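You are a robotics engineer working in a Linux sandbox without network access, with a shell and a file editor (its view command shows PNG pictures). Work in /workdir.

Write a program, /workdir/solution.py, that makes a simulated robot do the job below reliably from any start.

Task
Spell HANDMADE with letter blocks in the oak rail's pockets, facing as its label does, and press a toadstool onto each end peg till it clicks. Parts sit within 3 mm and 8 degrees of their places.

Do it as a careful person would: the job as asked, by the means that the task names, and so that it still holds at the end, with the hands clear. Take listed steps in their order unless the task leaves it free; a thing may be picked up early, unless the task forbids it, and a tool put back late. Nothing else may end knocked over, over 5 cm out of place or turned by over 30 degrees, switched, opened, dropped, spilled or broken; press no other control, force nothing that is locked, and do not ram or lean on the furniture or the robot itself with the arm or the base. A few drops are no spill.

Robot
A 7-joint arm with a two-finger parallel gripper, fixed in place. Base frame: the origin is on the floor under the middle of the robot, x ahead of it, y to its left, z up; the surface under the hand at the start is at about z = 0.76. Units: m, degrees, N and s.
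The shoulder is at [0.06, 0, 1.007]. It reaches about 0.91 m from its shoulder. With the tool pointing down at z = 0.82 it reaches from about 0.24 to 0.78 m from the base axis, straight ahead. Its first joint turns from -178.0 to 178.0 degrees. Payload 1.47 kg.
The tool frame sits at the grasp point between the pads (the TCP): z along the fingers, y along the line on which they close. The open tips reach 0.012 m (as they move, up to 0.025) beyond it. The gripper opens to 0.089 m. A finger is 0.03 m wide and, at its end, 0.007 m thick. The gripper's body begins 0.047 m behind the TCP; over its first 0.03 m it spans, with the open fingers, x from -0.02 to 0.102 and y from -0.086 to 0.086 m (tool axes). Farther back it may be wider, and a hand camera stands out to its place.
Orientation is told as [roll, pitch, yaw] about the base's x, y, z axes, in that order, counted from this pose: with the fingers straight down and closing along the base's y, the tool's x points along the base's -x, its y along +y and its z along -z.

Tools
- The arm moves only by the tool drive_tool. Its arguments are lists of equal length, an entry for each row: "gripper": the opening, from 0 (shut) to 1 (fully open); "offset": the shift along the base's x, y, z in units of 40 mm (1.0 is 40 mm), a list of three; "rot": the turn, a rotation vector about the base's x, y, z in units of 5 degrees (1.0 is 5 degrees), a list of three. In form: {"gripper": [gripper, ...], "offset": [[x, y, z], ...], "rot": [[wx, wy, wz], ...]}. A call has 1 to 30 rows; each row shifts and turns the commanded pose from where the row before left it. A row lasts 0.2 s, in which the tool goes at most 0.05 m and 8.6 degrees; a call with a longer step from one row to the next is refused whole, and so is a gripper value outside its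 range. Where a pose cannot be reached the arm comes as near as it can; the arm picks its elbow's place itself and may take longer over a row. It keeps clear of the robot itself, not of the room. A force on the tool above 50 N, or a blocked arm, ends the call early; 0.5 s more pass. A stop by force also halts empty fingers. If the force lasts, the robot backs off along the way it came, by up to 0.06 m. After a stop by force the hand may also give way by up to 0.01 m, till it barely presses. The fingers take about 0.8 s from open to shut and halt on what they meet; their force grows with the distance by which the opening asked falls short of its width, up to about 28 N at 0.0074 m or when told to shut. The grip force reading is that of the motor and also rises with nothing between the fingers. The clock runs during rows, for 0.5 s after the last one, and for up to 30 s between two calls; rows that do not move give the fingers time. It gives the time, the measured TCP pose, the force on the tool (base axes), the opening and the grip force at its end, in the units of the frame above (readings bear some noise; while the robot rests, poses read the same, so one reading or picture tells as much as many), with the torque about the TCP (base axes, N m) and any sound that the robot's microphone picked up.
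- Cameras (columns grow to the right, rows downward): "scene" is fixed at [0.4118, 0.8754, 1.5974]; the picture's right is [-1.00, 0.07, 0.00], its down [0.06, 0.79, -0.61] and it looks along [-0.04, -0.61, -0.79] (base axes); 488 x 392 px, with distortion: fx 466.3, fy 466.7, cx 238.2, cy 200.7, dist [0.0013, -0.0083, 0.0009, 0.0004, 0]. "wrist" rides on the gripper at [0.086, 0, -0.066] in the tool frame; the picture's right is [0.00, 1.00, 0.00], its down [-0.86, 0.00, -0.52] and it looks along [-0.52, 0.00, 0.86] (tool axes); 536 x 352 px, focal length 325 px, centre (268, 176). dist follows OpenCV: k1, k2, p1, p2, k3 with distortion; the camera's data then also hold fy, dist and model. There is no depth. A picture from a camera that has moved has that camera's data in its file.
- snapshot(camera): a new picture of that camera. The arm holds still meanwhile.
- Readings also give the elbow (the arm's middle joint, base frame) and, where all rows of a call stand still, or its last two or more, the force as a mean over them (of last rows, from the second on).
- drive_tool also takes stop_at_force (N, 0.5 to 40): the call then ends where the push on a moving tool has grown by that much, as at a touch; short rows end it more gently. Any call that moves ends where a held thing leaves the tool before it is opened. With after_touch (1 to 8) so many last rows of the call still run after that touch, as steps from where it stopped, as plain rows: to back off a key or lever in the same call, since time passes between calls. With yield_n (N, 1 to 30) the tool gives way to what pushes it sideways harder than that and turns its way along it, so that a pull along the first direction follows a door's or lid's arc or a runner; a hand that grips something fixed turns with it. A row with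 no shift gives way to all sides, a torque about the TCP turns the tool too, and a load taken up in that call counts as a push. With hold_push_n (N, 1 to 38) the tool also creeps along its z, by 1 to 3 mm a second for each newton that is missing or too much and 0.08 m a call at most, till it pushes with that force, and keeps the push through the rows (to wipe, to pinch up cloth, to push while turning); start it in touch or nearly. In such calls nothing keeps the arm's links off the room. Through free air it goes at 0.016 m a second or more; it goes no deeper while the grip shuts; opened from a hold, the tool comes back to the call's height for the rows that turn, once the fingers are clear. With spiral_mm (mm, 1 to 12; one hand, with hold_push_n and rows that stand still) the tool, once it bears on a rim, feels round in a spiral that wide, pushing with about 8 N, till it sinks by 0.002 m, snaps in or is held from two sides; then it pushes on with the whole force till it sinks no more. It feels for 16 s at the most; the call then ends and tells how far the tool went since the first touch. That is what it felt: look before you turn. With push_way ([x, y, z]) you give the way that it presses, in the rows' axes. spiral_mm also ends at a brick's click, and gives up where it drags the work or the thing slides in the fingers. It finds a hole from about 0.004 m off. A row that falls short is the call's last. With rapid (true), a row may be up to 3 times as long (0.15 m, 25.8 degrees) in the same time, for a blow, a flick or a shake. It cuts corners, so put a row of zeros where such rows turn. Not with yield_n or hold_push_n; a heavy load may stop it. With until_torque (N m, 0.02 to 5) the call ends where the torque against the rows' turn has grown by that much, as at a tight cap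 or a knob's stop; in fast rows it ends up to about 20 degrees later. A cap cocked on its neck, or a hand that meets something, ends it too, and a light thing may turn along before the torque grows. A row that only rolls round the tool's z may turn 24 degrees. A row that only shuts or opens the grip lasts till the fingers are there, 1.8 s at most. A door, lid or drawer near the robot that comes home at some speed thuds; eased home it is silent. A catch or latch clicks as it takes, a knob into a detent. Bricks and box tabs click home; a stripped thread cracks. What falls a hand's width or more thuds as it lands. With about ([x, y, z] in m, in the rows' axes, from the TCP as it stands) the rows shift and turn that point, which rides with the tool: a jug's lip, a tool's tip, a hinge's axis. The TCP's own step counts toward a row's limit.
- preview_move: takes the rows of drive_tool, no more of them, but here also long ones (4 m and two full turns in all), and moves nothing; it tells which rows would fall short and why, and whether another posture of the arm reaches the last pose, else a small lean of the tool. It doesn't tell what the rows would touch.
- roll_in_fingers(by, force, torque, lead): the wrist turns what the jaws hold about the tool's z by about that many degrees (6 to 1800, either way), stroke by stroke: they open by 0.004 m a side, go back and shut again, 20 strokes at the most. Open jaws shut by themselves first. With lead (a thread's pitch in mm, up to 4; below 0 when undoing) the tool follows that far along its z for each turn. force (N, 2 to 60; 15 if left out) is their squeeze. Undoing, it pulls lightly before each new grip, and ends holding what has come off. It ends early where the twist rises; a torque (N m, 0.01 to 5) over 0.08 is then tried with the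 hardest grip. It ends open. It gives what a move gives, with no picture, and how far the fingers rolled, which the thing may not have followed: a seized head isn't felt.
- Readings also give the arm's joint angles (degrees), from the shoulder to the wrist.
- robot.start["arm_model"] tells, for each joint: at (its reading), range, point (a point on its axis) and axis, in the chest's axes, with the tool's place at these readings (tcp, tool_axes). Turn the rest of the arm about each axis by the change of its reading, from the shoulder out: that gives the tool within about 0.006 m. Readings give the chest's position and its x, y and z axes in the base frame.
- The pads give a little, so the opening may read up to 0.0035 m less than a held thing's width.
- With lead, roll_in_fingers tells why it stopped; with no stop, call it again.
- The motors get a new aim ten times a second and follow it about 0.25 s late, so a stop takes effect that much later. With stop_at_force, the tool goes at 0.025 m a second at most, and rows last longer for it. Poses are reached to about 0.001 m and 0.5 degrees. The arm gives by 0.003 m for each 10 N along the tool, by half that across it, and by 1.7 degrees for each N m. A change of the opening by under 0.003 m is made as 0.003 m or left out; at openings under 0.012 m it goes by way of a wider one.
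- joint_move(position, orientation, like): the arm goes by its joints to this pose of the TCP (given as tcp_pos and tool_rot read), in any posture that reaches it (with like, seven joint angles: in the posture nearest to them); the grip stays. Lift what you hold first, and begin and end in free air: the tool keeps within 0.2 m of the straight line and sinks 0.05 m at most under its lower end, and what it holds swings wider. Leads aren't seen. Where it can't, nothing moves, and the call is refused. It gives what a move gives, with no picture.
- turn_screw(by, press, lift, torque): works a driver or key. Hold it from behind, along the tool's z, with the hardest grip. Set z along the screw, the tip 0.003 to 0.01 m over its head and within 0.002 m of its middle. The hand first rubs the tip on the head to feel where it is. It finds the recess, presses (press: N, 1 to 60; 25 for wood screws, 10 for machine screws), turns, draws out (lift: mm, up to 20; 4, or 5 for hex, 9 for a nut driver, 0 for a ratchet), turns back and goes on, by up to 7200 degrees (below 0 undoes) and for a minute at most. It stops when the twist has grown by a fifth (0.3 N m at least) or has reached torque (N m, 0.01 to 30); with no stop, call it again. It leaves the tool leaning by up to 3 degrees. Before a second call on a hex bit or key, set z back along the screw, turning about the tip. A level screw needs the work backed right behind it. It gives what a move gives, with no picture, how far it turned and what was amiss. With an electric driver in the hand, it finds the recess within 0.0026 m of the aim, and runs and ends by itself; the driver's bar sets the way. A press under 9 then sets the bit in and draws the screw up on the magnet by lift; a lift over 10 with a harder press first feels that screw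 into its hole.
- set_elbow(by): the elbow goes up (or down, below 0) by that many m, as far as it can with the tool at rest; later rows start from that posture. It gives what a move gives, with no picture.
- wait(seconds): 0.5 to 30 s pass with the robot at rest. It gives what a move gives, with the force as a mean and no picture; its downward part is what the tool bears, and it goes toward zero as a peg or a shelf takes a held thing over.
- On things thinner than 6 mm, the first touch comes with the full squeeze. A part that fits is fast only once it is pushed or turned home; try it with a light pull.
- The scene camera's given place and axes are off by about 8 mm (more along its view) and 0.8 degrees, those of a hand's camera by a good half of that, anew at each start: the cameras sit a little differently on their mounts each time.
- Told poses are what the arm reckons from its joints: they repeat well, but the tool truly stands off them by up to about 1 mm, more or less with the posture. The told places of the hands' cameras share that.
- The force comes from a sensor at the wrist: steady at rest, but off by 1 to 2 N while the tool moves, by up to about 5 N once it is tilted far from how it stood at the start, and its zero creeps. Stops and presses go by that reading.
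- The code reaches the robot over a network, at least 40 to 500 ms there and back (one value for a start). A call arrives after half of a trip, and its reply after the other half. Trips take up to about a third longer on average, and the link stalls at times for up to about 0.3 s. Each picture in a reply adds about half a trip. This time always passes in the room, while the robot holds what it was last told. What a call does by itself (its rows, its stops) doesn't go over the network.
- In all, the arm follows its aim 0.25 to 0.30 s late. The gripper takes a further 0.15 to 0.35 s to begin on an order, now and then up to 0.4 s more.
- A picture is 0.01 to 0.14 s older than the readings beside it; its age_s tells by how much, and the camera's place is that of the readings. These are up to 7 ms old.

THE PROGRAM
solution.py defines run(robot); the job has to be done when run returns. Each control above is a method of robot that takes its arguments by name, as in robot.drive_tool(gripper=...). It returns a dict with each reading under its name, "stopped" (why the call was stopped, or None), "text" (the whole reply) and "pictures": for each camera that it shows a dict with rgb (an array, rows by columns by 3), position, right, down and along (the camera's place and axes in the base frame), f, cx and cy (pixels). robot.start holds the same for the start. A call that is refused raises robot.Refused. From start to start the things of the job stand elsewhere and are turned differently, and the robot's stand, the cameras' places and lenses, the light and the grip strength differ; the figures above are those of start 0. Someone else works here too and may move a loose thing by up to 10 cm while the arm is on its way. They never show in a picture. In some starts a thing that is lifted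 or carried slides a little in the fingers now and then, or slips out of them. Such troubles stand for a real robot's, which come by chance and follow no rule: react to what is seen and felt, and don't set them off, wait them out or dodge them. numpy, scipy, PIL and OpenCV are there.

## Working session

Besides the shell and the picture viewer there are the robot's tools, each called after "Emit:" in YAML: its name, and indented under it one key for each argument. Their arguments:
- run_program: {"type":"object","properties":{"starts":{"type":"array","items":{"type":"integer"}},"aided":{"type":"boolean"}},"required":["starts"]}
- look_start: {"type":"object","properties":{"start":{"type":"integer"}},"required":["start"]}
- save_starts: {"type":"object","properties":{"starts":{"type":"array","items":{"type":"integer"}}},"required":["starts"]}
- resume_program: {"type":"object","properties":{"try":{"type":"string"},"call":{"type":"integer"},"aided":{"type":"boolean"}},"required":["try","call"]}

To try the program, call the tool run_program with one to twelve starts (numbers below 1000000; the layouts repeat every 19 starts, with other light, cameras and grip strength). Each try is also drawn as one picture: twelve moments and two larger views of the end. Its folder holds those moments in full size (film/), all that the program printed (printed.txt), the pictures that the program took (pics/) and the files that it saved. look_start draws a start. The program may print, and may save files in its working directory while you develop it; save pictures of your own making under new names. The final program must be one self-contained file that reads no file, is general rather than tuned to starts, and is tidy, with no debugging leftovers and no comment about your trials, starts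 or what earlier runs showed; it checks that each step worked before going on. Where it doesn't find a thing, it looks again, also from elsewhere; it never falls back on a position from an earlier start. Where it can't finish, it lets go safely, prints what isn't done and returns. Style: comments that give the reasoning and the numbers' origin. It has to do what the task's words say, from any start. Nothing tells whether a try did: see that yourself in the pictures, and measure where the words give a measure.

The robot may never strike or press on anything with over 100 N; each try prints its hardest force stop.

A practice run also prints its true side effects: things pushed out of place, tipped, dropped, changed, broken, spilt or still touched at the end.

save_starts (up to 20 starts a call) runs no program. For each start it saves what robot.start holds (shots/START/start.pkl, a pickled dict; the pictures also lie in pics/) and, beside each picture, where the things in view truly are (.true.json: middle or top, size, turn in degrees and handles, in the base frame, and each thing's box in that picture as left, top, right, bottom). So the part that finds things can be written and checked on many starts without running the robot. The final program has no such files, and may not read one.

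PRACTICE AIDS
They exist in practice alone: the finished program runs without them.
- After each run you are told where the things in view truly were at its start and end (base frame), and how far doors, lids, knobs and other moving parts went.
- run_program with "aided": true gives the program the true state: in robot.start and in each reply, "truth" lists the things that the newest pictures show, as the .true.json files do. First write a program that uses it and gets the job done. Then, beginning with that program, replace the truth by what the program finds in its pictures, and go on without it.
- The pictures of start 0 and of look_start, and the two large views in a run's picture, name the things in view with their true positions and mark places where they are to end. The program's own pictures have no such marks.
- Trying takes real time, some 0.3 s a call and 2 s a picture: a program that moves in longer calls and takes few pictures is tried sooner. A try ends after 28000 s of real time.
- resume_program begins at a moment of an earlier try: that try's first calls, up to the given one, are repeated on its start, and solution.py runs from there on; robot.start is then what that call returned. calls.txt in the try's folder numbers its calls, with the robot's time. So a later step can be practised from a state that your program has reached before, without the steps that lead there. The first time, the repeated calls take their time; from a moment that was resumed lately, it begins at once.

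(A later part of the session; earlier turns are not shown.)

View /workdir/v/g1035.png

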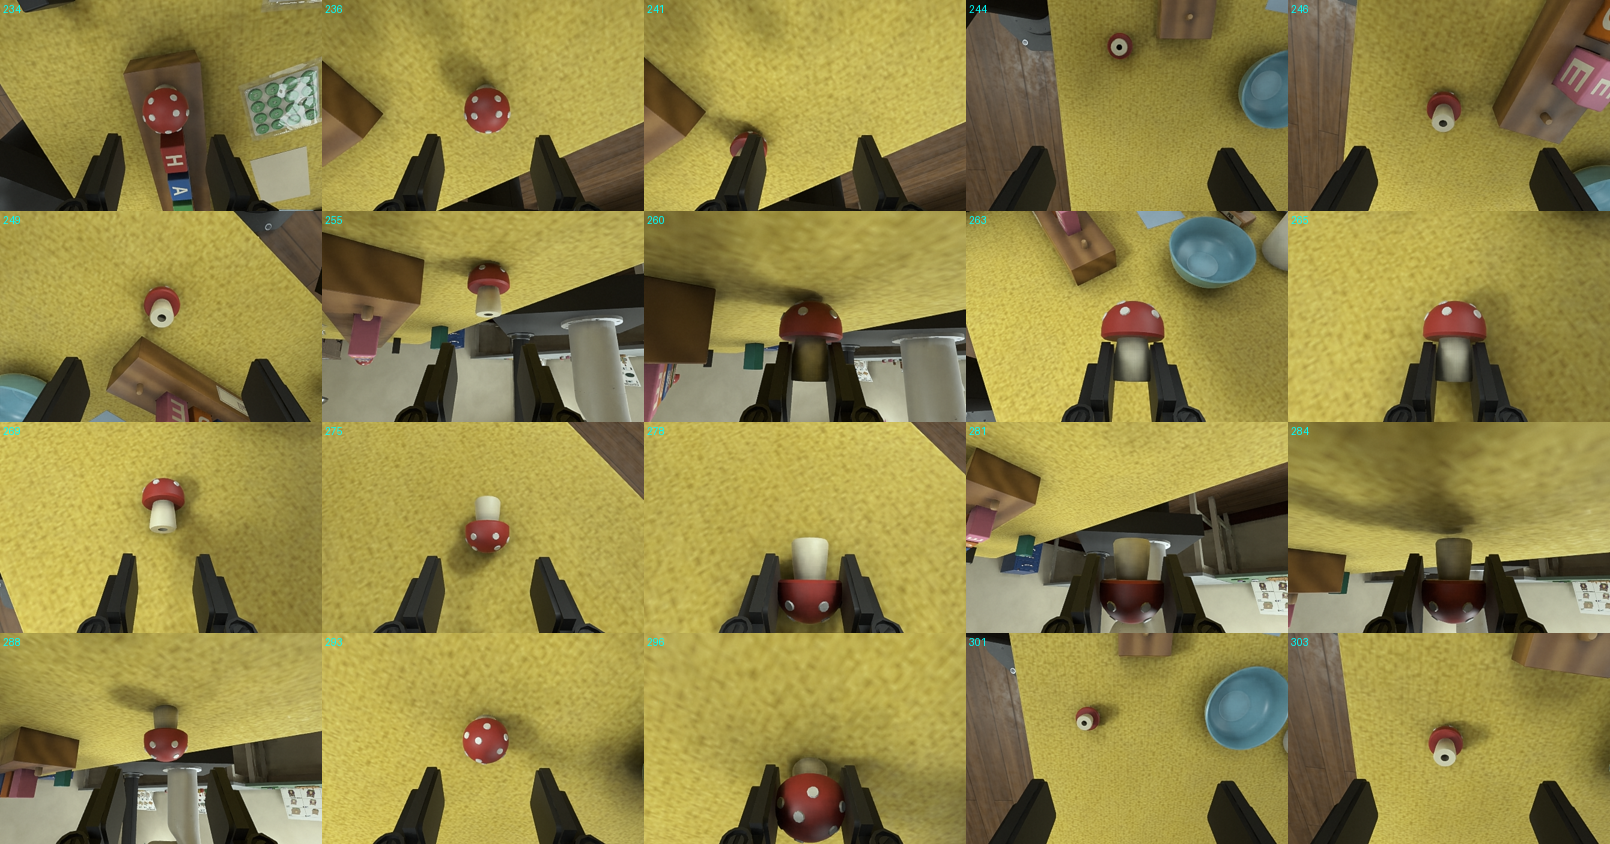

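View /workdir/v/g1046.png

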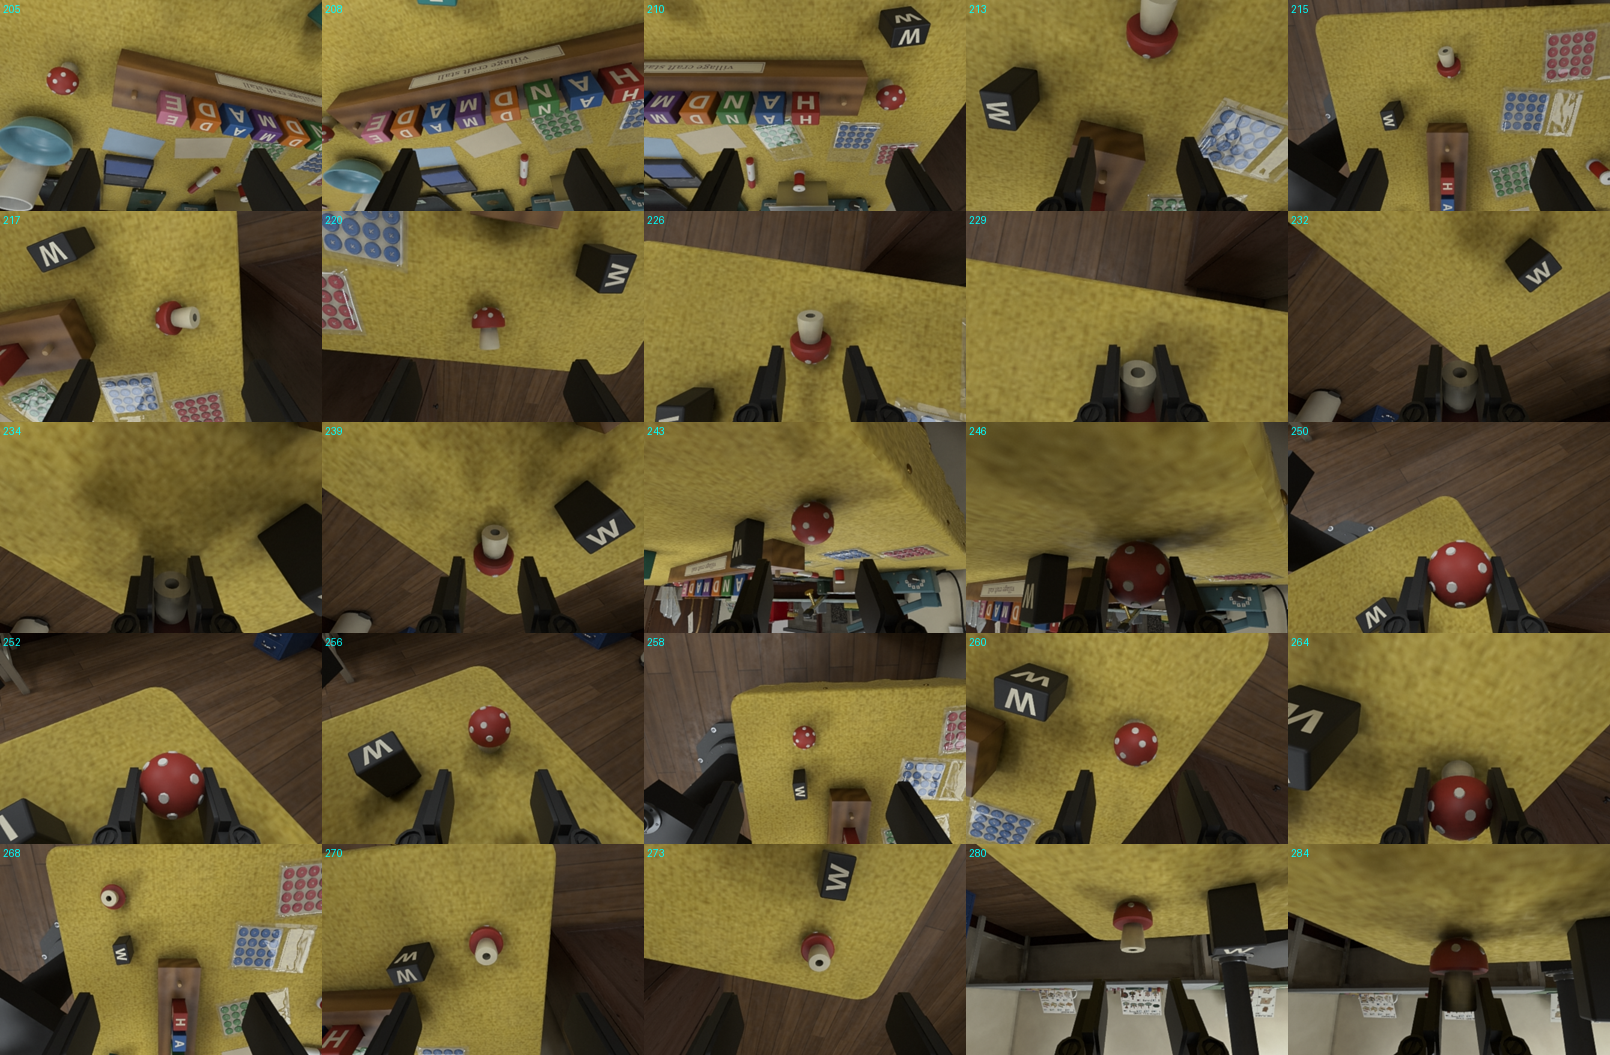

